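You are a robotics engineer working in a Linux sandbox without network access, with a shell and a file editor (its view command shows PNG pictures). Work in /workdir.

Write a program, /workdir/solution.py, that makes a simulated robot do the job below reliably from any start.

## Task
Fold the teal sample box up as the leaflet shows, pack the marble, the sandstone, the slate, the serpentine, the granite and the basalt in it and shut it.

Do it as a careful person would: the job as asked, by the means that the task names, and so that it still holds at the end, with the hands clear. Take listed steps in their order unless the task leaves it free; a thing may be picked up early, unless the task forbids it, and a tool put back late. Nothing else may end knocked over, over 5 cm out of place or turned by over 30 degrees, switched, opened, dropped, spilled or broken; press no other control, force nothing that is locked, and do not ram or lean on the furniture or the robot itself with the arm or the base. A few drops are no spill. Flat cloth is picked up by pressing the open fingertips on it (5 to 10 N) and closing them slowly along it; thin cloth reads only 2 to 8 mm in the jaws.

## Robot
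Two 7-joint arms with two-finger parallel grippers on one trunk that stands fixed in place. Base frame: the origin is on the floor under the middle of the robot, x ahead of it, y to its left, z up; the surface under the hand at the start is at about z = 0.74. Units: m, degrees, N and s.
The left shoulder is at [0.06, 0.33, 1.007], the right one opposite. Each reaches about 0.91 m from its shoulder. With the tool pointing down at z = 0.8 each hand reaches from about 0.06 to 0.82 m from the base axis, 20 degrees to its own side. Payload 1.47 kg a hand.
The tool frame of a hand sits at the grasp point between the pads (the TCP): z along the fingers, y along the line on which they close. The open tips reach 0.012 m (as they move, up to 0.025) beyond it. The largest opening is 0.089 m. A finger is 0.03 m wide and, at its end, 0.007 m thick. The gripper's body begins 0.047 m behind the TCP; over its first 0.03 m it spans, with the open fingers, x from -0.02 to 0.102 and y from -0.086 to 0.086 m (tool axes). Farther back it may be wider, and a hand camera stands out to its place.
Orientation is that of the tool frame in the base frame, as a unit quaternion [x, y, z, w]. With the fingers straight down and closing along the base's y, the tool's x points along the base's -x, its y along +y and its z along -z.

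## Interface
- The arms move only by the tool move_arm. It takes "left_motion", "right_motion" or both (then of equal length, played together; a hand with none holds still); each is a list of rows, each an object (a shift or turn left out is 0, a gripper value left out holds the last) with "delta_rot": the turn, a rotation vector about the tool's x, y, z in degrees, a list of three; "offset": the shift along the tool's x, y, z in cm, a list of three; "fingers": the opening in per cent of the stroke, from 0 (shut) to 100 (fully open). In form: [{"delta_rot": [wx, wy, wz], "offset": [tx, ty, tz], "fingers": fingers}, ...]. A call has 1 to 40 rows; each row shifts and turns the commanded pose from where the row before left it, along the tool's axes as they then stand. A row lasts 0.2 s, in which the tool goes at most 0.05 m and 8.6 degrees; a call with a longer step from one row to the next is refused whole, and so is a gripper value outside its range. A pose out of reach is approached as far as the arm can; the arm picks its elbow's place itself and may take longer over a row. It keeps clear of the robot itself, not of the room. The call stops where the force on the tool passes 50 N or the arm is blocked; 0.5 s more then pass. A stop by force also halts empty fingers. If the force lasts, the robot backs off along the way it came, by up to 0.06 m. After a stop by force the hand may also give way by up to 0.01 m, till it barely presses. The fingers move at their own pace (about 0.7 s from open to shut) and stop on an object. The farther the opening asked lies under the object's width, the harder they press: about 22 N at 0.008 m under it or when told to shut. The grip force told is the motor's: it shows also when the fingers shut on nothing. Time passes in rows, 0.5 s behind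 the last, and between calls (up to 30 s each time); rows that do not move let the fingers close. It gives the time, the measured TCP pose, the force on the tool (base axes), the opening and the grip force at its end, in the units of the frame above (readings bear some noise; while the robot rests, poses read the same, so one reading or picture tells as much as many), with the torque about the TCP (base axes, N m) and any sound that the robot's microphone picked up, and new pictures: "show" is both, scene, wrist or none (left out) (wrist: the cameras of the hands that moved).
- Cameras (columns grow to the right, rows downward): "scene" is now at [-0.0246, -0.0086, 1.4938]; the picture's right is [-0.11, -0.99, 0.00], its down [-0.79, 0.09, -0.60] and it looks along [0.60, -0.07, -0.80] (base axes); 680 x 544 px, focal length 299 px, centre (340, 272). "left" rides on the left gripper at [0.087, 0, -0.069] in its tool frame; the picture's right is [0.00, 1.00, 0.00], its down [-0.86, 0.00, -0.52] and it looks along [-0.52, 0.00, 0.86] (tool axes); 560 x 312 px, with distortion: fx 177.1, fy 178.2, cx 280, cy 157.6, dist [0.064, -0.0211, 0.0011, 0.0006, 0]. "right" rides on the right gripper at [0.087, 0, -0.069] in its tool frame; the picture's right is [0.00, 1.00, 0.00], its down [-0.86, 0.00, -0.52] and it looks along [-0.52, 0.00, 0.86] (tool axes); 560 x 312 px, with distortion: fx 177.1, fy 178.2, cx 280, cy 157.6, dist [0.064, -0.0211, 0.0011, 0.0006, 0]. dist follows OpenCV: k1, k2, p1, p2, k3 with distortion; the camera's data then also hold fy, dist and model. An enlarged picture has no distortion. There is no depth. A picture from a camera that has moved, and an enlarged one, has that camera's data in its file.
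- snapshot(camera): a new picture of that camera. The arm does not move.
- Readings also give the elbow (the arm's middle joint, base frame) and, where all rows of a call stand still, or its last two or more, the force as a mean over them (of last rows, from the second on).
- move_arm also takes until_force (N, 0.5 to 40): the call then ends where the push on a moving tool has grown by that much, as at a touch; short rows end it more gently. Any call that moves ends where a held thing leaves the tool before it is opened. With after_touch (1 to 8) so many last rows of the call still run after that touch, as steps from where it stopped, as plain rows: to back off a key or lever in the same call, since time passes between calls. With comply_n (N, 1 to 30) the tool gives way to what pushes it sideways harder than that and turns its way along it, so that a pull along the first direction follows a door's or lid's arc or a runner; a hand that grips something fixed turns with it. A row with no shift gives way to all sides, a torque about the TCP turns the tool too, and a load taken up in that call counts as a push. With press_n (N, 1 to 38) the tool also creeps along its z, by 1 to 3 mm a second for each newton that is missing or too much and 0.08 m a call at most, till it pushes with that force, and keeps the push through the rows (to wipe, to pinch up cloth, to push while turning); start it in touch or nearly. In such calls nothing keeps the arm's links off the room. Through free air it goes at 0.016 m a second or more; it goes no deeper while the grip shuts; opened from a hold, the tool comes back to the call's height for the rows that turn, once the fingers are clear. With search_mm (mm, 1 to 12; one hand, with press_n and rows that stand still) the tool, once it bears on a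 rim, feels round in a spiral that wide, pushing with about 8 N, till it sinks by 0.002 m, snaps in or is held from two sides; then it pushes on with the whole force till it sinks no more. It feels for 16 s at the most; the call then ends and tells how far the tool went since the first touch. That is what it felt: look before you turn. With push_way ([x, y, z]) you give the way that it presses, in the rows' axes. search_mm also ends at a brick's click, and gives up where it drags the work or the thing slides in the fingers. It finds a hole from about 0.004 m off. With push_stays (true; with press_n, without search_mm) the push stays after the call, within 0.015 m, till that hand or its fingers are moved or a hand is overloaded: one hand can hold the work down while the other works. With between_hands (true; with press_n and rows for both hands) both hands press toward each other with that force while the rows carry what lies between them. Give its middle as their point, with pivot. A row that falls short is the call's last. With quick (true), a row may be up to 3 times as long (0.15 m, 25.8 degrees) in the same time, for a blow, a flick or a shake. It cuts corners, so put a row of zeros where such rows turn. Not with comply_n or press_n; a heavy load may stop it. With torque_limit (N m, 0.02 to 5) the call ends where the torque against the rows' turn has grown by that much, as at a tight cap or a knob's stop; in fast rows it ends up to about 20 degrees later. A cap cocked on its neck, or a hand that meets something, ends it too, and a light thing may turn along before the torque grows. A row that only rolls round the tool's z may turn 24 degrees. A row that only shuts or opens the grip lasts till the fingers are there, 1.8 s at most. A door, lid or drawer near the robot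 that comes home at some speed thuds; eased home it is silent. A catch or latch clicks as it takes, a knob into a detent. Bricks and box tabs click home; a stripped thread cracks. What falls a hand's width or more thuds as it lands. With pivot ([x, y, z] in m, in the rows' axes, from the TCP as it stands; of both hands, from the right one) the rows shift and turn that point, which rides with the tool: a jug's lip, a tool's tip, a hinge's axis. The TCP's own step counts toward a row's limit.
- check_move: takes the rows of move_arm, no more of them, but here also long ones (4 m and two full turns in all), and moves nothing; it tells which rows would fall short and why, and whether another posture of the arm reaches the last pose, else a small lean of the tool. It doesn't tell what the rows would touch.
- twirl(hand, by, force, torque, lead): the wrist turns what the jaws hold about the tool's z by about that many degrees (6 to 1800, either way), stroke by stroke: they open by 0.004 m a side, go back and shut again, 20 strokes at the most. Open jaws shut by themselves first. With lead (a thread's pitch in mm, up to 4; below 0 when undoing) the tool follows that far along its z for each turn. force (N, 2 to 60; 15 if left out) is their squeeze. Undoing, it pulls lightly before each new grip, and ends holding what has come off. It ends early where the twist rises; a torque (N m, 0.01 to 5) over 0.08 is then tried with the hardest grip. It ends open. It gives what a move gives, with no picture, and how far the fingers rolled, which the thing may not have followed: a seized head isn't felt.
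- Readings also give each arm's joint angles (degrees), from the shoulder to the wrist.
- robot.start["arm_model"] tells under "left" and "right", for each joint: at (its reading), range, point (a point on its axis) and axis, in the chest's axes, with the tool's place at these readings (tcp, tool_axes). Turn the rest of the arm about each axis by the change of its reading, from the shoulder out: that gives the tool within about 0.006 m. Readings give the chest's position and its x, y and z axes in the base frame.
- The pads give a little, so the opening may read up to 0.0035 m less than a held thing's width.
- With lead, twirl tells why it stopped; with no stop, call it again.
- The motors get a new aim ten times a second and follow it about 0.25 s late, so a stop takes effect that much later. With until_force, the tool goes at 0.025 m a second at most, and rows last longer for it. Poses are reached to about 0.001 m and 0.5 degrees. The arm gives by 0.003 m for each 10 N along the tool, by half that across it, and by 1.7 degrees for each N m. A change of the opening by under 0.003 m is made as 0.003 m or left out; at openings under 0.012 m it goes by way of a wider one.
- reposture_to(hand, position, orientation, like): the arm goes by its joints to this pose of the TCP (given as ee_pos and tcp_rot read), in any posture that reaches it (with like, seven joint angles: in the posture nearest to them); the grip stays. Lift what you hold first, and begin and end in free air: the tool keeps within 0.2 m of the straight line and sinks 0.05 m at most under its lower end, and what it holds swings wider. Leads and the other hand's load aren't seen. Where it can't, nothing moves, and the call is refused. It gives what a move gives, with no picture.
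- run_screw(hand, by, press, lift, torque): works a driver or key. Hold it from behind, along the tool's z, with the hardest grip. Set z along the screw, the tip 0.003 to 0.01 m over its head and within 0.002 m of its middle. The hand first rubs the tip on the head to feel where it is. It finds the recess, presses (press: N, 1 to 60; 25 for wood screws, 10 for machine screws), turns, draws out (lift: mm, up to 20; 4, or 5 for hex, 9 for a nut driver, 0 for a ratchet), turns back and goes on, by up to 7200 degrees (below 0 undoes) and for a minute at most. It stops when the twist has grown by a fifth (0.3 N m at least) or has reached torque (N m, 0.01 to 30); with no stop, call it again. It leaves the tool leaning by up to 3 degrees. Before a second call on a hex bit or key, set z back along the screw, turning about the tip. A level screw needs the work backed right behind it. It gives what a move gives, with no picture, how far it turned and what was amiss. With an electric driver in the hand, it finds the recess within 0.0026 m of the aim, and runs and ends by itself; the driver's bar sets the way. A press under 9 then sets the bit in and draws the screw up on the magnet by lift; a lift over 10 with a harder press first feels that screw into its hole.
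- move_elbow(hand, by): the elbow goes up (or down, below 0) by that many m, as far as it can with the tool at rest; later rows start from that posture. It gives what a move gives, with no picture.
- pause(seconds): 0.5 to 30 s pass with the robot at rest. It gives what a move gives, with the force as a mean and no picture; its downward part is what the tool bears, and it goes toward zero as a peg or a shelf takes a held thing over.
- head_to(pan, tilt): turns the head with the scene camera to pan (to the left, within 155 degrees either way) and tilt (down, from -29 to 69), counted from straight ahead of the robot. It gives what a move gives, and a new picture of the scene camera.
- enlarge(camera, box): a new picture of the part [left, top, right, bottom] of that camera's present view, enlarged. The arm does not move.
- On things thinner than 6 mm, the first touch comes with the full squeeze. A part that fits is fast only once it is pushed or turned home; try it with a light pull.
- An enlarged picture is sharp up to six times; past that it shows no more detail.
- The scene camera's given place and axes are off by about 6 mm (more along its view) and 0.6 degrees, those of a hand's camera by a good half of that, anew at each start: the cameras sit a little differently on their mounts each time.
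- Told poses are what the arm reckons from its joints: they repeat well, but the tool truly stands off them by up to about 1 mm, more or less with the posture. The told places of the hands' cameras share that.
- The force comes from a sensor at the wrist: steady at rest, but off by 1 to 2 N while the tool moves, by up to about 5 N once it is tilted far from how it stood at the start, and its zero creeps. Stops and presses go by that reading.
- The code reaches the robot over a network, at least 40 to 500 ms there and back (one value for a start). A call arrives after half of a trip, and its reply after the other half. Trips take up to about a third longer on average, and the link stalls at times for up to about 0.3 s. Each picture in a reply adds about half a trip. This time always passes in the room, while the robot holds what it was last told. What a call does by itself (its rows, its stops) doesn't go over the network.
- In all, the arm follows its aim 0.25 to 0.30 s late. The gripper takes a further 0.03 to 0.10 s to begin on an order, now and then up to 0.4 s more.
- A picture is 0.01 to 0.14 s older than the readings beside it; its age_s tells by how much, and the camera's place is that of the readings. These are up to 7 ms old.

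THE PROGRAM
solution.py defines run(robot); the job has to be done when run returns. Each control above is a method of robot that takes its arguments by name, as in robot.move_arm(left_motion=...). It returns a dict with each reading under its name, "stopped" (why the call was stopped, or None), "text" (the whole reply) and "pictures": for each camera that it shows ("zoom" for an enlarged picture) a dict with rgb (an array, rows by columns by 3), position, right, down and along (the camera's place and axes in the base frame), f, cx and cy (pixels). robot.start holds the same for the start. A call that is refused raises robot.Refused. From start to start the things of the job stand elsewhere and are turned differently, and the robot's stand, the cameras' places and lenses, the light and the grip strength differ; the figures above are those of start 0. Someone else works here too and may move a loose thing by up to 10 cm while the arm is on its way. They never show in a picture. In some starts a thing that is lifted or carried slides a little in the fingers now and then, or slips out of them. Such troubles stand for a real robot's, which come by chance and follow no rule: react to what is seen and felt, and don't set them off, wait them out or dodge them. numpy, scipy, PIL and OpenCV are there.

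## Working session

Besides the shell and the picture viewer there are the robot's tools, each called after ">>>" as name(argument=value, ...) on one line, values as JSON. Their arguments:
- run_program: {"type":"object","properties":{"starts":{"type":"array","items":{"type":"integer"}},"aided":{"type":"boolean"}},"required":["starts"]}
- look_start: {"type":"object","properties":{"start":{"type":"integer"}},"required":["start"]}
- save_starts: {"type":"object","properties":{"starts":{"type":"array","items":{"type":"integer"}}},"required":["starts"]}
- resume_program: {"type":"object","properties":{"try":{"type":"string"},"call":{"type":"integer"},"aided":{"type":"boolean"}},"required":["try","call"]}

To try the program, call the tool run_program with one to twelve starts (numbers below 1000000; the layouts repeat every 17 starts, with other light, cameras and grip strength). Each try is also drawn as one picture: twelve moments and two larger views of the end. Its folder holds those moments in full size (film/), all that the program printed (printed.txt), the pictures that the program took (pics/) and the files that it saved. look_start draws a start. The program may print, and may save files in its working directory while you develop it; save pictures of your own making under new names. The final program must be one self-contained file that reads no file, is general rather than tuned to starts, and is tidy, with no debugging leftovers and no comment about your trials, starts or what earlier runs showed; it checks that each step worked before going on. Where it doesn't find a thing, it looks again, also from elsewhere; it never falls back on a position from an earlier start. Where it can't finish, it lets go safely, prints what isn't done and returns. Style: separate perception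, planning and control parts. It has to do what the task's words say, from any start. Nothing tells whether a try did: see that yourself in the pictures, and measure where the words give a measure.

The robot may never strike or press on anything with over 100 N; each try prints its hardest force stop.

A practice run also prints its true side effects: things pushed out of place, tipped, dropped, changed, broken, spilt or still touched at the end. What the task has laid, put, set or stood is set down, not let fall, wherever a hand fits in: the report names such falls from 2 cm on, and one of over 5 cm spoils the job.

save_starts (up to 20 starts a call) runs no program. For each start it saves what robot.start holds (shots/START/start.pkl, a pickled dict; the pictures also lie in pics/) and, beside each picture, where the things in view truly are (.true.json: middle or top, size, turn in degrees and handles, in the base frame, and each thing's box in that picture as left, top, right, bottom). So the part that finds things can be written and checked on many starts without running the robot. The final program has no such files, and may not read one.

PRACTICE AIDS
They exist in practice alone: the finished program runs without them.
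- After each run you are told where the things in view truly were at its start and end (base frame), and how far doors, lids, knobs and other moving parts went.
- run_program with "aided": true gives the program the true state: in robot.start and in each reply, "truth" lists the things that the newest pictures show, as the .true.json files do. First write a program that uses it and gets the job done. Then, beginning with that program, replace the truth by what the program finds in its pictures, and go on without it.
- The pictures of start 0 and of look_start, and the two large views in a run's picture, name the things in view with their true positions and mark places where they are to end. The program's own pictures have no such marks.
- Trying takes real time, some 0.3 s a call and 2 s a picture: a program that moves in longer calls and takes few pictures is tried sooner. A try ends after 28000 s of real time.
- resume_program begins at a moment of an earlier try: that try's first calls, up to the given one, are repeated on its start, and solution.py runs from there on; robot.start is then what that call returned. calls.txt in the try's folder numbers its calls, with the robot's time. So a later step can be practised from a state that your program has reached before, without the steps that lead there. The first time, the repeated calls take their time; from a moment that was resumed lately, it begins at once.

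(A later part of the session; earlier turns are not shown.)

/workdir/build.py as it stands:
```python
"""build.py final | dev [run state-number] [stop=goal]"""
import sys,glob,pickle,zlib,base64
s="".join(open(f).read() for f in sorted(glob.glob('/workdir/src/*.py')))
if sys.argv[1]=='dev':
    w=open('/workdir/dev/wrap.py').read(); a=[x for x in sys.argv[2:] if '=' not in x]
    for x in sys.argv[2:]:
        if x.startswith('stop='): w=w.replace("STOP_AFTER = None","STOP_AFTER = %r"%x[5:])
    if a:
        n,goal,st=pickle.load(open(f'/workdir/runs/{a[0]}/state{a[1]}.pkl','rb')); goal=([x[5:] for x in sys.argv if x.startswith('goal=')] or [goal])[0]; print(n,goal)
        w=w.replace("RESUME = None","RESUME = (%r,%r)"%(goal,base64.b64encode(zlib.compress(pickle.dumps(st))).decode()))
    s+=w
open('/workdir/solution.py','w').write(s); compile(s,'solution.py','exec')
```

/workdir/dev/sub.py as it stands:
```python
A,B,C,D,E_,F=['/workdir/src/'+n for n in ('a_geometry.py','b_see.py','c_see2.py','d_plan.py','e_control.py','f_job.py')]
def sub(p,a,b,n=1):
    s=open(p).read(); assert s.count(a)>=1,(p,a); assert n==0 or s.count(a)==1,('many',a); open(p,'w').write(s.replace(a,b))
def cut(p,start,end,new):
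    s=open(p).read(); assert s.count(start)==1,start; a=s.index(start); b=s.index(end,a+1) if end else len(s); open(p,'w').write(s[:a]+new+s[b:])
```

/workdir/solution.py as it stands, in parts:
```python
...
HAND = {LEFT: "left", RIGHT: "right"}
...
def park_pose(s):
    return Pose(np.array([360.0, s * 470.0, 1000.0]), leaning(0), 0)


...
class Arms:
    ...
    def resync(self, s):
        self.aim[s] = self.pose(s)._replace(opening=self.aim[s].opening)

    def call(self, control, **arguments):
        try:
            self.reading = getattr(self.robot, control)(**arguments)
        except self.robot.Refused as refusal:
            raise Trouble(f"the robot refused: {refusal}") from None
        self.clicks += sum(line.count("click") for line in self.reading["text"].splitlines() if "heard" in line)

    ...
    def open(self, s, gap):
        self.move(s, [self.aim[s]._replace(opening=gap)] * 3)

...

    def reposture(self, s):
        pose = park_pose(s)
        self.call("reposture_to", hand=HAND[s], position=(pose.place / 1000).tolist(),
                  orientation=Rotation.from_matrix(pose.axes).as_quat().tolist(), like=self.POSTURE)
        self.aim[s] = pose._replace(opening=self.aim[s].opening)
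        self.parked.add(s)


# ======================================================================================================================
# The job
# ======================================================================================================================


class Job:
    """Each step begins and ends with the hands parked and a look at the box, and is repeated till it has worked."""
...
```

>>> resume_program(try="089_start313442", call=253)

```text
start 313442: the program ran to its end; ended at 839 s after 79 calls; force stops 0; side effects: none; picture: runs/092_start313442/film.png
truly, at the start (base frame, m): teal sample box middle [0.515, 0.058, 0.741], turned -84.0 degrees; marble middle [0.424, 0.327, 0.75], turned -15.0 degrees; teal sample box inside top [0.517, 0.058, 0.743], turned -84.0 degrees; sandstone middle [0.824, -0.178, 0.75], turned 90.0 degrees; slate middle [0.532, -0.204, 0.75], turned 9.0 degrees; serpentine middle [0.628, 0.412, 0.75], turned 5.0 degrees; granite middle [0.547, 0.361, 0.75], turned 32.0 degrees; basalt middle [0.639, -0.15, 0.75], turned -177.0 degrees; teal sample box right front ear middle [0.436, -0.088, 0.741], turned to -0.0 degrees (shut 90.0, open 0.0); teal sample box right side middle [0.528, -0.079, 0.741], turned to 0.0 degrees (shut 90.0, open 0.0); teal sample box front wall middle [0.423, 0.049, 0.741], turned to -0.0 degrees (shut 90.0, open 0.0); teal sample box wall top middle [0.394, 0.046, 0.741], turned to -0.0 degrees (shut 90.0, open 0.0); teal sample box right back ear middle [0.62, -0.07, 0.741], turned to 0.0 degrees (shut 90.0, open 0.0); teal sample box inner wall middle [0.366, 0.043, 0.741], turned to -0.0 degrees (shut 90.0, open 0.0); teal sample box left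 front ear middle [0.41, 0.185, 0.741], turned to -0.0 degrees (shut 90.0, open 0.0); teal sample box left side middle [0.502, 0.194, 0.741], turned to 0.0 degrees (shut 90.0, open 0.0)
truly, at the end (base frame, m): teal sample box middle [0.464, 0.055, 0.741], turned -84.0 degrees; marble middle [0.424, 0.327, 0.75], turned -15.0 degrees; teal sample box inside top [0.466, 0.055, 0.743], turned -84.0 degrees; sandstone middle [0.703, -0.258, 0.75], turned 92.0 degrees; slate middle [0.532, -0.204, 0.75], turned 9.0 degrees; serpentine middle [0.628, 0.412, 0.75], turned 5.0 degrees; granite middle [0.547, 0.361, 0.75], turned 32.0 degrees; basalt middle [0.639, -0.15, 0.75], turned -177.0 degrees; teal sample box left side middle [0.453, 0.166, 0.767], turned to 90.1 degrees (shut 90.0, open 0.0); teal sample box left lid wing middle [0.61, 0.196, 0.811], turned to 0.3 degrees (shut 90.0, open 0.0); teal sample box left back ear middle [0.518, 0.144, 0.767], turned to 90.5 degrees (shut 90.0, open 0.0)
truly, parts that move: teal sample box right front ear turns from 90 (shut) to 0 (open) degrees: -0 at the start, -0 to -0 on the way, -0 at the end; teal sample box right side turns from 90 (shut) to 0 (open) degrees: 0 at the start, 0 to 0 on the way, 0 at the end; teal sample box front wall turns from 90 (shut) to 0 (open) degrees: -0 at the start, -0 to -0 on the way, -0 at the end; teal sample box wall top turns from 90 (shut) to 0 (open) degrees: -0 at the start, -0 to 87.8 on the way, 87.8 at the end; teal sample box right back ear turns from 90 (shut) to 0 (open) degrees: 0 at the start, 0 to 0 on the way, 0 at the end; teal sample box inner wall turns from 90 (shut) to 0 (open) degrees: -0 at the start, -0 to -0 on the way, -0 at the end; teal sample box left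 front ear turns from 90 (shut) to 0 (open) degrees: -0 at the start, -0 to -0 on the way, -0 at the end; teal sample box left side turns from 90 (shut) to 0 (open) degrees: 0 at the start, 0 to 90.1 on the way, 90.1 at the end
0 [((0, 0, 0), 71)] back [-88]
1 [((0, 0, 0), 71)] back [-88]
2 [((0, 0, 100), 87)] back [-88]
3 [((80, 0, 100), 84)] back [None, -88]
4 [((100, -80, 60), 78)] back [-89]
5 [((0, 0, -40), 64)] back [-88]
6 [((0, 0, 0), 71)] back [-89]
7 [((0, 0, 0), None), ((0, 0, 0), 71)] back [-88]
8 [((0, 0, 100), 87)] back [None, -88]
9 [((80, 0, 100), 84)] back [-89]
10 [((100, -80, 60), 78)] back [-89]
11 [((0, 0, -40), 64)] back [-88]
12 [((0, 0, 0), 71)] back [-89]
13 [((0, 0, 0), None), ((0, 0, 0), 71)] back [-88]
14 [((0, 0, 100), 87)] back [-88]
15 [((80, 0, 100), None), ((0, 0, 0), 71)] back [-88]
16 [((100, -80, 60), 78)] back [-88]
17 [((0, 0, -40), 64)] back [None, -88]
18 [((0, 0, 0), 71)] back [-88]
19 [((0, 0, 0), None), ((0, 0, 0), 71)] back [-88]
20 [((0, 0, 100), 87)] back [-88]
21 [((80, 0, 100), 84)] back [-88]
22 [((100, -80, 60), 78)] back [-89]
23 [((0, 0, -40), 64)] back [-88]
```

```bash
cd /workdir && python3 - <<'EOF'
exec(open('dev/sub.py').read())
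sub(E_, '''    def reposture(self, s):
        pose = park_pose(s)
        self.call("reposture_to", hand=HAND[s], position=(pose.place / 1000).tolist(),
                  orientation=Rotation.from_matrix(pose.axes).as_quat().tolist(), like=self.POSTURE)
        self.aim[s] = pose._replace(opening=self.aim[s].opening)
        self.parked.add(s)
''', '''    def reposture(self, s):
        """Takes the arm to its parking pose in its usual posture, and asks again where the robot finds no way."""
        pose = park_pose(s)
        for _ in range(8):
            with suppress(Trouble):
                self.call("reposture_to", hand=HAND[s], position=(pose.place / 1000).tolist(),
                          orientation=Rotation.from_matrix(pose.axes).as_quat().tolist(), like=self.POSTURE)
                if self.reading["stopped"]:
                    self.resync(s)
                else:
                    self.aim[s] = pose._replace(opening=self.aim[s].opening)
                    self.parked.add(s)
                return
''')
EOF
python3 build.py final && python3 dev/lint.py; diff /tmp/final_089.py solution.py; python3 dev/verify.py 089; cat dev/verify.py
```

```text
1967 lines
1470a1471
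>         """Takes the arm to its parking pose in its usual posture, and asks again where the robot finds no way."""
1472,1475c1473,1482
<         self.call("reposture_to", hand=HAND[s], position=(pose.place / 1000).tolist(),
<                   orientation=Rotation.from_matrix(pose.axes).as_quat().tolist(), like=self.POSTURE)
<         self.aim[s] = pose._replace(opening=self.aim[s].opening)
<         self.parked.add(s)
---
>         for _ in range(8):
>             with suppress(Trouble):
>                 self.call("reposture_to", hand=HAND[s], position=(pose.place / 1000).tolist(),
>                           orientation=Rotation.from_matrix(pose.axes).as_quat().tolist(), like=self.POSTURE)
>                 if self.reading["stopped"]:
>                     self.resync(s)
>                 else:
>                     self.aim[s] = pose._replace(opening=self.aim[s].opening)
>                     self.parked.add(s)
>                 return
import sys,glob,os,cv2,numpy as np
tiles=[]
for r in sorted(glob.glob('runs/'+sys.argv[1]+'_*')):
    P=sorted(glob.glob(r+'/pics/*.png'),key=lambda f:int(os.path.basename(f).split('_')[0]))
    hands=[i for i,f in enumerate(P) if f.endswith(('left.png','right.png'))]
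    z=[f for f in P if f.endswith('zoom.png')]
    # last hand picture that is followed by a long run of zooms = last stone check
    k=[i for i,j in zip(hands,hands[1:]) if j-i>12][-1]
    packed=[f for f in P[k+1:] if f.endswith('zoom.png')][0]
    a,b,c=cv2.imread(packed),cv2.imread(z[-1]),cv2.imread(P[hands[-1]])
    h,w=a.shape[:2]; crop=lambda im:cv2.resize(im[h//8:h*7//8,w//8:w*7//8],(200,160),interpolation=cv2.INTER_AREA)
    t=np.hstack([crop(a),crop(b),cv2.resize(c[:,100:460],(185,160),interpolation=cv2.INTER_AREA)])
    cv2.putText(t,r.split('start')[1],(3,14),0,0.5,(0,0,255),2); tiles.append(t)
while len(tiles)%2: tiles.append(tiles[0]*0)
cv2.imwrite('v/verify.png',np.vstack([np.hstack(tiles[i:i+2]) for i in range(0,len(tiles),2)]))
```

View /workdir/v/verify.png

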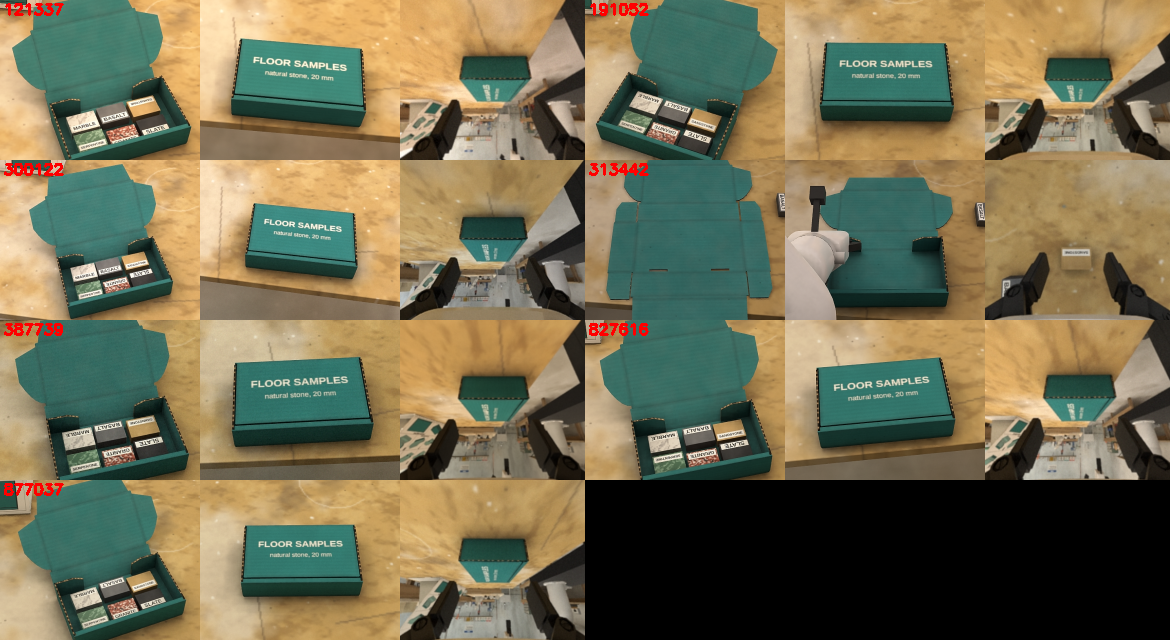

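```bash
cd /workdir && cat src/c_see2.py
```

```text
def hanging_on(name):
    """The panel and all that hang on it."""
    family = [name]
    for other, panel in PANELS.items():
        if panel.parent in family:
            family.append(other)
    return family


def search_fold(box, view, name, low, high):
    """The fold of one panel, within the range, that explains the view best."""
    family = hanging_on(name)
    radius = max(np.max((PANELS[other].outline - PANELS[name].hinge) @ PANELS[name].outward) for other in family)
    trials = [box.but(folds={name: fold}) for fold in np.arange(low, high + 1, min(3, np.degrees(4 / radius)))]
    hull = view.project(np.vstack([trial.corners(family) for trial in trials]))
    first, last = np.maximum(hull.min(0), 0), np.minimum(hull.max(0), view.size - 1)
    pitch = max(4, np.sqrt(abs(np.prod(last - first)) / 1500))
    pixels = np.mgrid[first[0]:last[0]:pitch, first[1]:last[1]:pitch].reshape(2, -1).T
    rays, teal = view.rays(pixels), sample(view.teal, pixels) - 0.5

    def score(trial):
        covered = MODEL.cast(trial.placements(), view.place, rays)[0] >= 0
        surprise = abs(trial.folds[name] - box.folds[name]) / 8
        return teal[covered].sum() * pitch ** 2 / 40 + np.sum(support(trial, view) - 0.3) - surprise

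    return max(trials, key=score)


def fit_box(box, view, moved):
    """The box as the view shows it, given how it last stood and the ranges of the folds that may have changed."""
    fits = []
    for shift, twist, step in ((0, 0, 1), (30, 10, 5), (160, 48, 10)):
        found = search_box(box, view, np.arange(-shift, shift + 1, step), np.arange(-twist, twist + 0.1, 0.4 * step))
        found = refine_box(found, [view], [], (10, 6, 3))
        for name in PANELS:
            if name in moved:
                found = search_fold(found, view, name, *moved[name])
        fits.append(refine_box(found, [view], list(PANELS)[1:], (8, 5, 3, 2)))
        if np.mean(support(fits[-1], view)) > 0.7:
            break
    return max(fits, key=lambda fit: evidence(fit, view))


def evidence(box, view):
    """By how many points of its outline the view speaks more for the box than against it."""
    return np.sum(support(box, view) - 0.5)


def refine_box(box, views, names, reaches, doubt=2):
    """Fits the box's place and these folds to the views."""
    def make(values):
        return box.but([*values[:2], box.origin[2]], values[2], dict(zip(names, values[3:])))

    start = [*box.origin[:2], box.yaw, *(box.folds[name] for name in names)]
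    return adjust(make, start, [10, 10, 3] + [doubt] * len(names), views, reaches)[0]


def silhouette(box, view):
    """The mask of the view's pixels that the box covers."""
    mask = np.zeros(view.teal.shape, np.uint8)
    for name in PANELS:
        cv2.fillConvexPoly(mask, cv2.convexHull(view.project(box.corners([name])).astype(np.int32)), 1)
    return mask


def stray_teal(box, before, now):
    """The area in mm² of teal that a view shows where neither the box nor the earlier, like view had any."""
    known = silhouette(box, now) | (before.teal > 0.3)
    stray = (now.teal > 0.7) & (cv2.dilate(known, np.ones((9, 9), np.uint8)) == 0)
    stray = cv2.erode(stray.astype(np.uint8), np.ones((2, 2), np.uint8))
    return stray.sum() * (np.linalg.norm(box.origin - now.place) / now.focal[0]) ** 2


class TableMap:
    """A map of the table's top and of the leaflet on it, from a whole scene view of the flat blank."""

    CELL, CORNER, SHAPE = 4.0, np.array([100.0, -700.0]), (240, 350)

    def __init__(self, view, box):
        self.height = box.origin[2]
        self.cells = np.indices(self.SHAPE).transpose(1, 2, 0) * self.CELL + self.CORNER
        pixels = view.project(self.at_height(self.height))
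        _, green, blue = cv2.split(sample(view.rgb, pixels))
        blank = self.hull(self.index(box.corners())[:, ::-1])
        around = cv2.dilate(blank, self.disc(100)) > blank
        yellow = (green - blue) / (green + 10)
        wood = (yellow > 0.65 * np.percentile(yellow[around], 70)) & (green > 0.7 * np.median(green[around]))
        wood = cv2.morphologyEx((wood & view.shows(pixels)).astype(np.uint8), cv2.MORPH_OPEN, self.disc(16))
        parts = cv2.connectedComponents(wood)[1]
        top = self.hull(np.argwhere(np.isin(parts, parts[around & (wood > 0)]))[:, ::-1])
        near = (cv2.dilate(blank, self.disc(16)) == 0) & (cv2.dilate(top, self.disc(100)) > 0)
        teal = (sample(view.teal, pixels) > 0.2) & near
        drawings = cv2.morphologyEx(teal.astype(np.uint8), cv2.MORPH_OPEN, self.disc(12))
        self.leaflet = cv2.dilate(self.hull(np.argwhere(drawings)[:, ::-1]), np.ones((23, 23), np.uint8))
        self.room = cv2.distanceTransform(top & ~self.leaflet, cv2.DIST_L2, 5) * self.CELL

    def disc(self, radius):
        return cv2.getStructuringElement(cv2.MORPH_ELLIPSE, (2 * int(radius / self.CELL) + 1,) * 2)

    def hull(self, cells):
        mask = np.zeros(self.SHAPE, np.uint8)
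        return cv2.fillConvexPoly(mask, cv2.convexHull(cells.astype(np.int32)), 1) if len(cells) else mask

    def at_height(self, height):
        return np.dstack([self.cells, np.full(self.SHAPE, height)])

    def index(self, points):
        return np.clip(np.round((points[..., :2] - self.CORNER) / self.CELL), 0, np.array(self.SHAPE) - 1).astype(int)

    def margin(self, points):
        """How far each point lies from the table's edges and from the leaflet."""
        index = self.index(np.asarray(points))
        return self.room[index[..., 0], index[..., 1]]

    def leaflet_points(self):
        """Points round the leaflet, whose stand leans back."""
        rim = self.cells[self.leaflet > cv2.erode(self.leaflet, self.disc(4))][::4]
        return np.array([(x + 0.4 * w, y, self.height + w) for x, y in rim for w in range(0, 281, 20)]).reshape(-1, 3)


def stone_probes(size, step):
    """For each edge of a block's top, foot and label, pairs of points a step inside and outside it."""
    length, width, height = size
    rectangles = [(length, width, 0, height), (length, width, 0, 0), (*LABEL_SIZE, LABEL_OFFSET, height)]
    probes = []
    for long, short, offset, level in rectangles:
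        for normal in np.array([(1, 0), (0, 1), (-1, 0), (0, -1)]):
            run = np.linspace(-0.42, 0.42, 7)[:, None] * normal[::-1]
            line = (normal / 2 + run) * (long, short) + (0, offset)
            probes.append([np.column_stack([line + side * step * normal, np.full(7, level)]) for side in (-1, 1)])
    return np.array(probes)


def search_stone(view, stone, shift, twist, step, labelled):
    """The place and turn, within a shift and a twist, at which a block's edges show best, with how well (0 to 1)."""
    scale = view.focal[0] / np.linalg.norm(stone.origin - view.place)
    probe, pitch, yaw_pitch = step
    image = cv2.GaussianBlur(np.log(view.rgb + 25), (0, 0), max(0.5, 0.5 * probe * scale))
    probes, shifts = stone_probes(stone.size, probe), np.arange(-shift, shift + 0.1, pitch)
    origins = stone.origin + np.array([(x, y, 0) for x in shifts for y in shifts])
    best = (stone, -1)
    for yaw in stone.yaw + np.arange(-twist, twist + 0.1, yaw_pitch):
        trial = stone.but(stone.origin, yaw)
        eye = trial.local(view.place)
        facing = np.array([eye[0], eye[1], -eye[0], -eye[1]]) - np.tile(stone.size[:2] / 2, 2) > 0.12 * eye[2]
        colours = sample(image, view.project(origins[:, None, None, None] + probes @ trial.axes.T)).mean(3)
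        steps = colours[:, :, 0] - colours[:, :, 1]
        contrast = np.where(np.arange(12) < 8, np.linalg.norm(steps, axis=-1), np.maximum(steps[..., 2] * 1.5, 0))
        weights = np.r_[np.ones(4), facing, np.array([0.3, 0.5, 0.3, 0.8]) * labelled]
        scores = contrast / (contrast + (0.25 if labelled else 0.1)) @ weights / weights.sum()
        if scores.max() > best[1]:
            best = (trial.but(origins[scores.argmax()], yaw), scores.max())
    return best


def fit_edges(view, guess, shift, twist, labelled):
    """The block within a shift and a twist of the guess, by its edges from coarse to fine, and how well it shows."""
    stone = guess
    if shift:
        stone, _ = search_stone(view, stone, shift, twist, (2.5, 3, 8), labelled)
        stone, _ = search_stone(view, stone, 3, 6, (1.6, 1, 2), labelled)
    return search_stone(view, stone, 1.32, 2.8, (1.3, 0.33, 0.7), labelled)


def lettering(name):
    """A likeness of the name as it is printed on a label, a cell for each mm."""
    sheet = cv2.putText(np.zeros((120, 900), np.uint8), name.upper(), (10, 100), cv2.FONT_HERSHEY_SIMPLEX, 3, 255, 10)
    left, top, width, height = cv2.boundingRect(sheet)
    ink = cv2.resize(sheet[top:top + height, left:left + width], (min(440, 74 * len(name)), min(83, 550 // len(name))))
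    rim = (np.array([120, 490]) - ink.shape) // 2
    label = cv2.GaussianBlur(np.pad(ink.astype(np.float32), np.column_stack([rim, rim])), (0, 0), 7)
    return -cv2.resize(label, (49, 12), interpolation=cv2.INTER_AREA)


LETTERINGS = [lettering(name) for name in STONES]


def search_label(view, stone, shift, twist):
    """The place and turn, within a shift and a twist, at which a name shows best, and how well each does (up to 1)."""
    grey = cv2.GaussianBlur(view.rgb[..., 1], (0, 0), 0.6 * view.focal[0] / np.linalg.norm(stone.origin - view.place))
    rows, columns = np.mgrid[-5.5 - shift:6 + shift, -24 - shift:24.5 + shift]
    top = np.dstack([-columns, rows + LABEL_OFFSET, np.full(rows.shape, stone.size[2])])
    best, scores = stone, np.full(len(STONES), -1.0)
    for yaw in stone.yaw + np.arange(-twist, twist + 1, 4):
        trial = stone.but(stone.origin, yaw)
        patch = sample(grey, view.project(trial.origin + top @ trial.axes.T))
        for index, letters in enumerate(LETTERINGS):
            _, score, _, (column, row) = cv2.minMaxLoc(cv2.matchTemplate(patch, letters, cv2.TM_CCOEFF_NORMED))
            if score > scores.max():
                best = trial.but(trial.point(shift - column, row - shift, 0), yaw)
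            scores[index] = max(scores[index], score)
    return best, scores


def fit_stone(view, guess, shift, twist):
    """The stone, label up, within a shift and a twist of the guess, and how well it shows."""
    stone, scores = search_label(view, guess, shift, twist)
    if scores.max() < 0.68:
        stone, scores = search_label(view, guess, 2 * shift, twist)
    legible = scores.max()
    stone, score = fit_edges(view, guess, shift, twist, True) if legible < 0.66 else fit_edges(view, stone, 0, 0, True)
    return stone, score + max(0, legible - 0.6)


def top_pixels(view, stone, middle, half):
    """The pixels of a grid over a strip of the stone's top, given by its middle along y and its half size."""
    grid = np.mgrid[-1:1:15j, -1:1:7j].reshape(2, -1).T * half + (0, middle)
    return view.project(stone.origin + np.column_stack([grid, np.full(len(grid), stone.size[2])]) @ stone.axes.T)


def likeness(view, stone):
    """How like each of the stones this one looks, by its colour and by the name on a label of white paper."""
    top = np.log(sample(view.rgb, top_pixels(view, stone, -9, (22, 7))).mean(0) + 5)
    paper = np.log(np.percentile(sample(view.rgb, top_pixels(view, stone, LABEL_OFFSET, (21, 5))), 80, axis=0) + 5)
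    misfit = np.linalg.norm(top - paper - [STONE_COLOURS[name] for name in STONES], axis=1)
    return search_label(view, stone, 3, 0)[1] - 0.3 * misfit - max(0, np.ptp(paper) - 0.3)


def fit_bare(view, guess, shift, twist):
    """The stone within a shift and a twist of the guess, whichever face is up, and how well it shows."""
    stone, score = fit_edges(view, guess, shift, twist, False)
    card = np.mean(sample(view.teal, top_pixels(view, stone, 0, stone.size[:2] / 2 - 2)) > 0.7)
    return stone, score - max(0, card - 0.15)


def spot_stones(view, table, box):
    """The sightings of stones that lie label up on the table around the box."""
    top = table.at_height(table.height + STONE_SIZE[2])
    pixels = view.project(top)
    grey = np.log(view.rgb[..., 1] + 25)
    busy = np.hypot(cv2.Sobel(grey, -1, 1, 0), cv2.Sobel(grey, -1, 0, 1))
    busy = np.clip(busy - 0.3, 0, 1) * (cv2.dilate(silhouette(box, view), np.ones((11, 11), np.uint8)) == 0)
    busy = sample(cv2.GaussianBlur(busy, (0, 0), 2), pixels) * (table.room > 0) * view.shows(pixels)
    busy = cv2.GaussianBlur(busy, (0, 0), 11 / table.CELL)
    peaks = (busy == cv2.dilate(busy, table.disc(28))) & (busy > 0.04) & view.shows(pixels, 25) & (table.room > 10)
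    places = top[peaks][np.argsort(-busy[peaks])] - STONE_SIZE[2] * UP
    fits = [fit_stone(view, Stone(place, 0), 20, 180) for place in places[:9]]
    return [Sighting(stone, score, likeness(view, stone)) for stone, score in fits if score > 0.45]


def changed_places(before, now, table):
    """The places on the table where something of a stone's size has come or gone, the largest first."""
    pixels = now.project(table.at_height(table.height + 14))
    change = np.log(sample(now.rgb, pixels) + 25) - np.log(sample(before.rgb, pixels) + 25)
    change = np.linalg.norm(cv2.GaussianBlur(change - np.median(change, axis=(0, 1)), (0, 0), 0.8), axis=2)
    changed = ((change > 0.07) & (table.room > 0) & now.shows(pixels)).astype(np.uint8)
    changed = cv2.morphologyEx(cv2.morphologyEx(changed, cv2.MORPH_CLOSE, table.disc(4)), cv2.MORPH_OPEN, table.disc(8))
    count, parts = cv2.connectedComponents(changed)
    blobs = sorted((table.at_height(table.height)[parts == part] for part in range(1, count)), key=len, reverse=True)
    return [blob.mean(0) for blob in blobs[:12]]


def spot_stray(view, place, box, known):
    """A stone other than the known ones that lies at the place, with any face up and on anything; else None."""
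    ground = place + CARD * UP * np.all(np.abs(box.local(place)[:2]) < (WALL_HINGE, SIDE_HINGE))
    fits = []
    for level, size in ((0, STONE_SIZE), (0, ON_SIDE), (10, STONE_SIZE), (20, STONE_SIZE)):
        stone, score = fit_bare(view, Stone(ground + level * UP, 0, size), 21, 90)
        fits.append((stone, score - 0.03 * (level > 0)))
    explained = []
    for stone, score in sorted(fits, key=lambda fit: -fit[1]):
        if any(np.linalg.norm(stone.origin - other.origin) < 18 for other in known):
            explained.append(stone)
        elif score > 0.52 and all(np.linalg.norm((stone.origin - other.origin)[:2]) > 18 for other in explained):
            return stone
    return None


def name_stones(sightings):
    """Tells which stones the sightings are, leaving out those that are too faint or like none."""
    distinct = []
    for sighting in sorted(sightings, key=lambda one: -one.score):
        if all(np.linalg.norm(sighting.stone.origin - other.stone.origin) > 30 for other in distinct):
            distinct.append(sighting)
    merits = np.reshape([one.likeness + min(one.score, 0.8) - 1.12 for one in distinct], (-1, len(STONES)))
    rows, columns = linear_sum_assignment(np.maximum(merits, 0), maximize=True)
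    return {STONES[column]: distinct[row].stone for row, column in zip(rows, columns) if merits[row, column] > 0}


class Eyes:
    """Takes pictures and keeps what has been learnt about the cameras."""

    def __init__(self, robot):
        self.robot = robot
        self.mounts = {name: np.zeros(6) for name in ("scene", *HAND.values())}
        self.scene = self.window = self.last_look = None

    def snapshot(self, camera):
        view = View(self.robot.snapshot(camera=camera)["pictures"][camera], camera, self.mounts[camera])
        if camera == "scene":
            self.scene = view
        return view

    def enlarge(self, window):
        return View(self.robot.enlarge(camera="scene", box=window)["pictures"]["zoom"], "scene", self.mounts["scene"])

    def window_on(self, points, least=0.25):
        """A part of the scene picture that holds these points and has at least that share of its width."""
        pixels, size = self.scene.project(np.atleast_2d(points)), self.scene.size
        span = size * np.clip(np.max((np.ptp(pixels, axis=0) + 16) / size), least, 1)
        corner = np.clip((pixels.min(0) + pixels.max(0) - span) / 2, 0, size - span)
        return [int(value) for value in (*corner, *(corner + span))]

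    def look_at(self, guesses, moved):
        """The box after a step that may have changed these folds. The likelier guess comes first."""
        for least in (0.25, 0.4, 0.6):
            if least > 0.5:
                self.face(guesses[0].origin)
            self.window = self.window_on(np.vstack([guess.corners() for guess in guesses]), least)
            view = self.last_look = self.enlarge(self.window)
            fits = [fit_box(guess, view, moved) for guess in guesses]
            found = fits[np.argmax([evidence(fit, view) - 5 * rank for rank, fit in enumerate(fits)])]
            if np.mean(support(found, view)) > 0.55:
                return found
        raise Trouble("the box does not look as it should")

    def look_at_lid(self, s, box):
        """The box with its lid as a hand's camera sees it from the side, where a gap shows best."""
        view = self.snapshot(HAND[s])
        trials = [box.but(folds={"back wall": wall, "lid": lid}) for wall in (90, 84, 78) for lid in range(90, 20, -2)]
        best = max(trials, key=lambda trial: np.sum((view.teal - 0.5) * silhouette(trial, view)))
        return refine_box(best, [view], ["back wall", "lid"], (4, 3, 2), 3)

    def flaps_are_in(self, box):
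        """Whether the last look shows no flap sticking out from under the shut lid."""
        box = box.but(folds=dict.fromkeys(FLAPS, 88))
        return all(search_fold(box, self.last_look, name, 0, 90).folds[name] > 50 for name in FLAPS)

    def face(self, place):
        x, y, z = place - self.scene.place
        self.robot.head_to(pan=float(np.degrees(np.arctan2(y, x))),
                           tilt=float(min(68, np.degrees(np.arctan2(-z, np.hypot(x, y))))))
        self.snapshot("scene")

    def box_has_moved(self, box):
        return stray_teal(box, self.last_look, self.enlarge(self.window)) > 300

    def find_blank(self):
        """The flat blank, looked for with the head as it stands and then turned."""
        for head in (None, (0, 55), (25, 50), (-25, 50)):
            if head:
                self.robot.head_to(pan=head[0], tilt=head[1])
            guess = search_box(Box((530, 0, TABLE_Z), 0), self.snapshot("scene"), np.arange(-270, 271, 10.0),
                               np.arange(-60, 61, 4.0))
            self.window = self.window_on(guess.corners() + (guess.corners() - guess.origin) * (0.1, 0.1, 0))
            self.last_look = self.enlarge(self.window)
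            found, _ = calibrate(guess, [self.last_look], 3)
            if np.mean(support(found, self.last_look)) > 0.7:
                return found
        raise Trouble("the flat box is not to be seen")

    def find_stones(self, names, table, box):
        """The stones that can be seen on the table, searched till these are among them."""
        sightings = []
        for x, y in ((560, 300), (560, -290), (760, -200), (760, 250), (400, 400), (400, -400), (400, 0), (700, -500),
                     (650, 500)):
            if not set(names) <= set(name_stones(sightings)):
                sightings += spot_stones(self.enlarge(self.window_on([x, y, table.height], 0.28)), table, box)
        return name_stones(sightings)

    def check_stone(self, s, guess):
        """The stone near the guess as a hand's camera sees it, or None."""
        view = self.snapshot(HAND[s])
        fits = [fit_stone(view, guess.but(guess.origin, guess.yaw + half_turn), 6, 8) for half_turn in (0, 180)]
        stone, score = max(fits, key=lambda fit: fit[1])
        if score < 0.6 or guess.size[2] > STONE_SIZE[2]:
            stone, score = fit_bare(view, guess, 9, 16)
        return guess.but(stone.origin, guess.yaw + wrap(stone.yaw - guess.yaw, 180)) if score > 0.5 else None
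```

```bash
cd /workdir && rm -rf src_093 && cp -r src src_093 && cp solution.py /tmp/final_093.py && ls runs | sed 's/.*start//' | sort -u | tr '\n' ' ' | cut -c1-1200; python3 -c "
for n in (313442,284436,234814,998761,982527,36886,879186,681817,855847,460917,725306,598114): print(n,n%17,end='; ')"
```

```text
0 1 10 1003 1004 1005 1006 1007 1008 1009 1010 1011 1012 1013 1014 1015 1016 1017 1018 1019 1020 1021 1022 1023 1024 1025 1026 1027 1028 1029 1030 1031 1032 1033 1034 1035 1037 1038 1039 1040 1041 1042 1043 1044 104472 1045 1046 1047 1048 1049 1052 1053 1054 11 118169 12 121337 13 14 15 16 17 172505 19 191052 2 20 23 24 242692 257499 27 28 29 3 30 300122 30779 313442 32 328016 33 387739 4 425293 431096 5 5011 5025 5029 5031 5037 5045 5048 5053 512130 555612 572749 586086 6 7 71705 766244 79738 8 812343 827616 849334 877037 9 972548 
313442 13; 284436 9; 234814 10; 998761 11; 982527 12; 36886 13; 879186 14; 681817 15; 855847 16; 460917 13; 725306 1; 598114 3; 
```

>>> run_program(starts=[313442,284436,234814,998761,982527,36886,879186,681817,855847,460917,725306,598114])

```text
start 313442: the program ran to its end; ended at 965 s after 469 calls; force stops 0; side effects: none; picture: runs/093_start313442/film.png
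truly, at the start (base frame, m): teal sample box middle [0.515, 0.058, 0.741], turned -84.0 degrees; marble middle [0.424, 0.327, 0.75], turned -15.0 degrees; teal sample box inside top [0.517, 0.058, 0.743], turned -84.0 degrees; sandstone middle [0.824, -0.178, 0.75], turned 90.0 degrees; slate middle [0.532, -0.204, 0.75], turned 9.0 degrees; serpentine middle [0.628, 0.412, 0.75], turned 5.0 degrees; granite middle [0.547, 0.361, 0.75], turned 32.0 degrees; basalt middle [0.639, -0.15, 0.75], turned -177.0 degrees; teal sample box right front ear middle [0.436, -0.088, 0.741], turned to -0.0 degrees (shut 90.0, open 0.0); teal sample box right side middle [0.528, -0.079, 0.741], turned to 0.0 degrees (shut 90.0, open 0.0); teal sample box front wall middle [0.423, 0.049, 0.741], turned to -0.0 degrees (shut 90.0, open 0.0); teal sample box wall top middle [0.394, 0.046, 0.741], turned to -0.0 degrees (shut 90.0, open 0.0); teal sample box right back ear middle [0.62, -0.07, 0.741], turned to 0.0 degrees (shut 90.0, open 0.0); teal sample box inner wall middle [0.366, 0.043, 0.741], turned to -0.0 degrees (shut 90.0, open 0.0); teal sample box left front ear middle [0.41, 0.185, 0.741], turned to -0.0 degrees (shut 90.0, open 0.0); teal sample box left side middle [0.502, 0.194, 0.741], turned to 0.0 degrees (shut 90.0, open 0.0)
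truly, at the end (base frame, m): teal sample box middle [0.466, -0.03, 0.741], turned -90.0 degrees; marble middle [0.495, 0.031, 0.753], turned -90.0 degrees; teal sample box inside top [0.468, -0.03, 0.743], turned -90.0 degrees; sandstone middle [0.494, -0.09, 0.753], turned 90.0 degrees; slate middle [0.445, -0.091, 0.753], turned -90.0 degrees; serpentine middle [0.445, 0.03, 0.753], turned -90.0 degrees; granite middle [0.441, -0.03, 0.753], turned -90.0 degrees; teal sample box right side middle [0.467, -0.142, 0.767], turned to 89.5 degrees (shut 90.0, open 0.0); teal sample box right lid wing middle [0.469, -0.138, 0.773], turned to 87.9 degrees (shut 90.0, open 0.0); teal sample box right front ear middle [0.403, -0.113, 0.767], turned to 89.6 degrees (shut 90.0, open 0.0)
truly, parts that move: teal sample box right front ear turns from 90 (shut) to 0 (open) degrees: -0 at the start, -32.2 to 161.2 on the way, 89.6 at the end; teal sample box right side turns from 90 (shut) to 0 (open) degrees: 0 at the start, 0 to 147.9 on the way, 89.5 at the end; teal sample box front wall turns from 90 (shut) to 0 (open) degrees: -0 at the start, -0 to 90.8 on the way, 89.4 at the end; teal sample box wall top turns from 90 (shut) to 0 (open) degrees: -0 at the start, -0 to 98.3 on the way, 87.6 at the end; teal sample box right back ear turns from 90 (shut) to 0 (open) degrees: 0 at the start, -32.1 to 161.2 on the way, 90.5 at the end; teal sample box inner wall turns from 90 (shut) to 0 (open) degrees: -0 at the start, -0 to 109.1 on the way, 91.6 at the end; teal sample box left front ear turns from 90 (shut) to 0 (open) degrees: -0 at the start, -36.5 to 160.8 on the way, 89.6 at the end; teal sample box left side turns from 90 (shut) to 0 (open) degrees: 0 at the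 start, 0 to 148.9 on the way, 89.9 at the end

start 284436: the program ran to its end; ended at 1137 s after 475 calls; force stops 0; side effects: none; picture: runs/093_start284436/film.png
truly, at the start (base frame, m): teal sample box middle [0.499, 0.032, 0.741], turned -104.0 degrees; marble middle [0.37, 0.29, 0.75], turned -81.0 degrees; teal sample box inside top [0.501, 0.032, 0.743], turned -104.0 degrees; sandstone middle [0.476, -0.199, 0.75], turned 94.0 degrees; slate middle [0.595, -0.201, 0.75], turned 82.0 degrees; serpentine middle [0.593, 0.255, 0.75], turned -96.0 degrees; granite middle [0.565, 0.345, 0.75], turned -150.0 degrees; basalt middle [0.721, -0.237, 0.75], turned -150.0 degrees; teal sample box right side middle [0.466, -0.101, 0.741], turned to 0.0 degrees (shut 90.0, open 0.0); teal sample box right front ear middle [0.376, -0.078, 0.741], turned to -0.0 degrees (shut 90.0, open 0.0); teal sample box right back ear middle [0.555, -0.123, 0.741], turned to 0.0 degrees (shut 90.0, open 0.0); teal sample box left front ear middle [0.443, 0.188, 0.741], turned to -0.0 degrees (shut 90.0, open 0.0); teal sample box left side middle [0.533, 0.165, 0.741], turned to 0.0 degrees (shut 90.0, open 0.0); teal sample box wall top middle [0.382, 0.062, 0.741], turned to -0.0 degrees (shut 90.0, open 0.0); teal sample box inner wall middle [0.355, 0.069, 0.741], turned to -0.0 degrees (shut 90.0, open 0.0); teal sample box right lid wing middle [0.645, -0.135, 0.741], turned to 0.0 degrees (shut 90.0, open 0.0)
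truly, at the end (base frame, m): teal sample box middle [0.475, -0.031, 0.741], turned -89.0 degrees; marble middle [0.501, 0.03, 0.753], turned -89.0 degrees; teal sample box inside top [0.477, -0.031, 0.743], turned -89.0 degrees; sandstone middle [0.505, -0.09, 0.753], turned 91.0 degrees; slate middle [0.455, -0.092, 0.753], turned 91.0 degrees; serpentine middle [0.452, 0.029, 0.753], turned -89.0 degrees; granite middle [0.451, -0.032, 0.753], turned 91.0 degrees; teal sample box right lid wing middle [0.479, -0.138, 0.775], turned to 87.9 degrees (shut 90.0, open 0.0); teal sample box right side middle [0.477, -0.142, 0.767], turned to 89.5 degrees (shut 90.0, open 0.0); teal sample box right front ear middle [0.413, -0.114, 0.767], turned to 89.6 degrees (shut 90.0, open 0.0)
truly, parts that move: teal sample box right side turns from 90 (shut) to 0 (open) degrees: 0 at the start, 0 to 152 on the way, 89.5 at the end; teal sample box right front ear turns from 90 (shut) to 0 (open) degrees: -0 at the start, -49 to 160.9 on the way, 89.6 at the end; teal sample box right back ear turns from 90 (shut) to 0 (open) degrees: 0 at the start, -48.9 to 161.5 on the way, 91.7 at the end; teal sample box left front ear turns from 90 (shut) to 0 (open) degrees: -0 at the start, -35 to 160.5 on the way, 89.6 at the end; teal sample box left side turns from 90 (shut) to 0 (open) degrees: 0 at the start, 0 to 148.5 on the way, 89.9 at the end; teal sample box wall top turns from 90 (shut) to 0 (open) degrees: -0 at the start, -0 to 98.7 on the way, 89.2 at the end; teal sample box inner wall turns from 90 (shut) to 0 (open) degrees: -0 at the start, -0 to 108.3 on the way, 90 at the end; teal sample box right lid wing turns from 90 (shut) to 0 (open) degrees: 0 at the start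, 0 to 100.3 on the way, 87.9 at the end

start 234814: the program ran to its end; ended at 1034 s after 468 calls; force stops 0; side effects: none; picture: runs/093_start234814/film.png
truly, at the start (base frame, m): teal sample box middle [0.573, -0.006, 0.741], turned -93.0 degrees; marble middle [0.453, 0.228, 0.75], turned 84.0 degrees; teal sample box inside top [0.575, -0.006, 0.743], turned -93.0 degrees; sandstone middle [0.628, -0.248, 0.75], turned -113.0 degrees; slate middle [0.462, -0.376, 0.75], turned -156.0 degrees; serpentine middle [0.696, 0.191, 0.75], turned 54.0 degrees; granite middle [0.621, 0.291, 0.75], turned -174.0 degrees; basalt middle [0.503, -0.243, 0.75], turned 60.0 degrees; teal sample box left front ear middle [0.487, 0.135, 0.741], turned to -0.0 degrees (shut 90.0, open 0.0); teal sample box wall top middle [0.452, 0.0, 0.741], turned to -0.0 degrees (shut 90.0, open 0.0); teal sample box inner wall middle [0.424, 0.001, 0.741], turned to -0.0 degrees (shut 90.0, open 0.0); teal sample box left side middle [0.579, 0.131, 0.741], turned to 0.0 degrees (shut 90.0, open 0.0); teal sample box front wall middle [0.481, -0.001, 0.741], turned to -0.0 degrees (shut 90.0, open 0.0); teal sample box right front ear middle [0.474, -0.138, 0.741], turned to -0.0 degrees (shut 90.0, open 0.0); teal sample box right side middle [0.567, -0.143, 0.741], turned to 0.0 degrees (shut 90.0, open 0.0); teal sample box left back ear middle [0.671, 0.127, 0.741], turned to 0.0 degrees (shut 90.0, open 0.0)
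truly, at the end (base frame, m): teal sample box middle [0.471, -0.029, 0.741], turned -89.0 degrees; marble middle [0.498, 0.032, 0.753], turned 91.0 degrees; teal sample box inside top [0.472, -0.029, 0.743], turned -89.0 degrees; sandstone middle [0.498, -0.091, 0.753], turned -89.0 degrees; slate middle [0.45, -0.091, 0.753], turned -89.0 degrees; serpentine middle [0.448, 0.031, 0.753], turned 90.0 degrees; granite middle [0.443, -0.029, 0.753], turned 90.0 degrees; teal sample box right side middle [0.472, -0.141, 0.767], turned to 89.3 degrees (shut 90.0, open 0.0); teal sample box right lid wing middle [0.475, -0.137, 0.774], turned to 87.8 degrees (shut 90.0, open 0.0); teal sample box right front ear middle [0.408, -0.112, 0.767], turned to 89.6 degrees (shut 90.0, open 0.0)
truly, parts that move: teal sample box left front ear turns from 90 (shut) to 0 (open) degrees: -0 at the start, -29.3 to 161.6 on the way, 89.6 at the end; teal sample box wall top turns from 90 (shut) to 0 (open) degrees: -0 at the start, -0 to 98.2 on the way, 88.9 at the end; teal sample box inner wall turns from 90 (shut) to 0 (open) degrees: -0 at the start, -0 to 108.4 on the way, 90.3 at the end; teal sample box left side turns from 90 (shut) to 0 (open) degrees: 0 at the start, 0 to 147.2 on the way, 90 at the end; teal sample box front wall turns from 90 (shut) to 0 (open) degrees: -0 at the start, -0 to 90.9 on the way, 89.4 at the end; teal sample box right front ear turns from 90 (shut) to 0 (open) degrees: -0 at the start, -34.9 to 162.1 on the way, 89.6 at the end; teal sample box right side turns from 90 (shut) to 0 (open) degrees: 0 at the start, 0 to 148.5 on the way, 89.3 at the end; teal sample box left back ear turns from 90 (shut) to 0 (open) degrees: 0 at the start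, -29.2 to 159.1 on the way, 89.5 at the end

start 998761: the program ran to its end; ended at 1005 s after 448 calls; force stops 0; side effects: none; picture: runs/093_start998761/film.png
truly, at the start (base frame, m): teal sample box middle [0.544, -0.064, 0.741], turned -119.0 degrees; marble middle [0.479, 0.24, 0.75], turned 34.0 degrees; teal sample box inside top [0.545, -0.065, 0.743], turned -119.0 degrees; sandstone middle [0.453, -0.313, 0.75], turned 160.0 degrees; slate middle [0.37, -0.245, 0.75], turned 158.0 degrees; serpentine middle [0.532, 0.163, 0.75], turned -85.0 degrees; granite middle [0.488, 0.344, 0.75], turned 25.0 degrees; basalt middle [0.579, -0.305, 0.75], turned 109.0 degrees; teal sample box left front ear middle [0.529, 0.101, 0.741], turned to -0.0 degrees (shut 90.0, open 0.0); teal sample box inner wall middle [0.413, 0.008, 0.741], turned to -0.0 degrees (shut 90.0, open 0.0); teal sample box wall top middle [0.438, -0.006, 0.741], turned to -0.0 degrees (shut 90.0, open 0.0); teal sample box right side middle [0.478, -0.184, 0.741], turned to 0.0 degrees (shut 90.0, open 0.0); teal sample box front wall middle [0.463, -0.02, 0.741], turned to -0.0 degrees (shut 90.0, open 0.0); teal sample box right back ear middle [0.559, -0.228, 0.741], turned to 0.0 degrees (shut 90.0, open 0.0); teal sample box right front ear middle [0.397, -0.14, 0.741], turned to -0.0 degrees (shut 90.0, open 0.0); teal sample box left side middle [0.61, 0.056, 0.741], turned to 0.0 degrees (shut 90.0, open 0.0)
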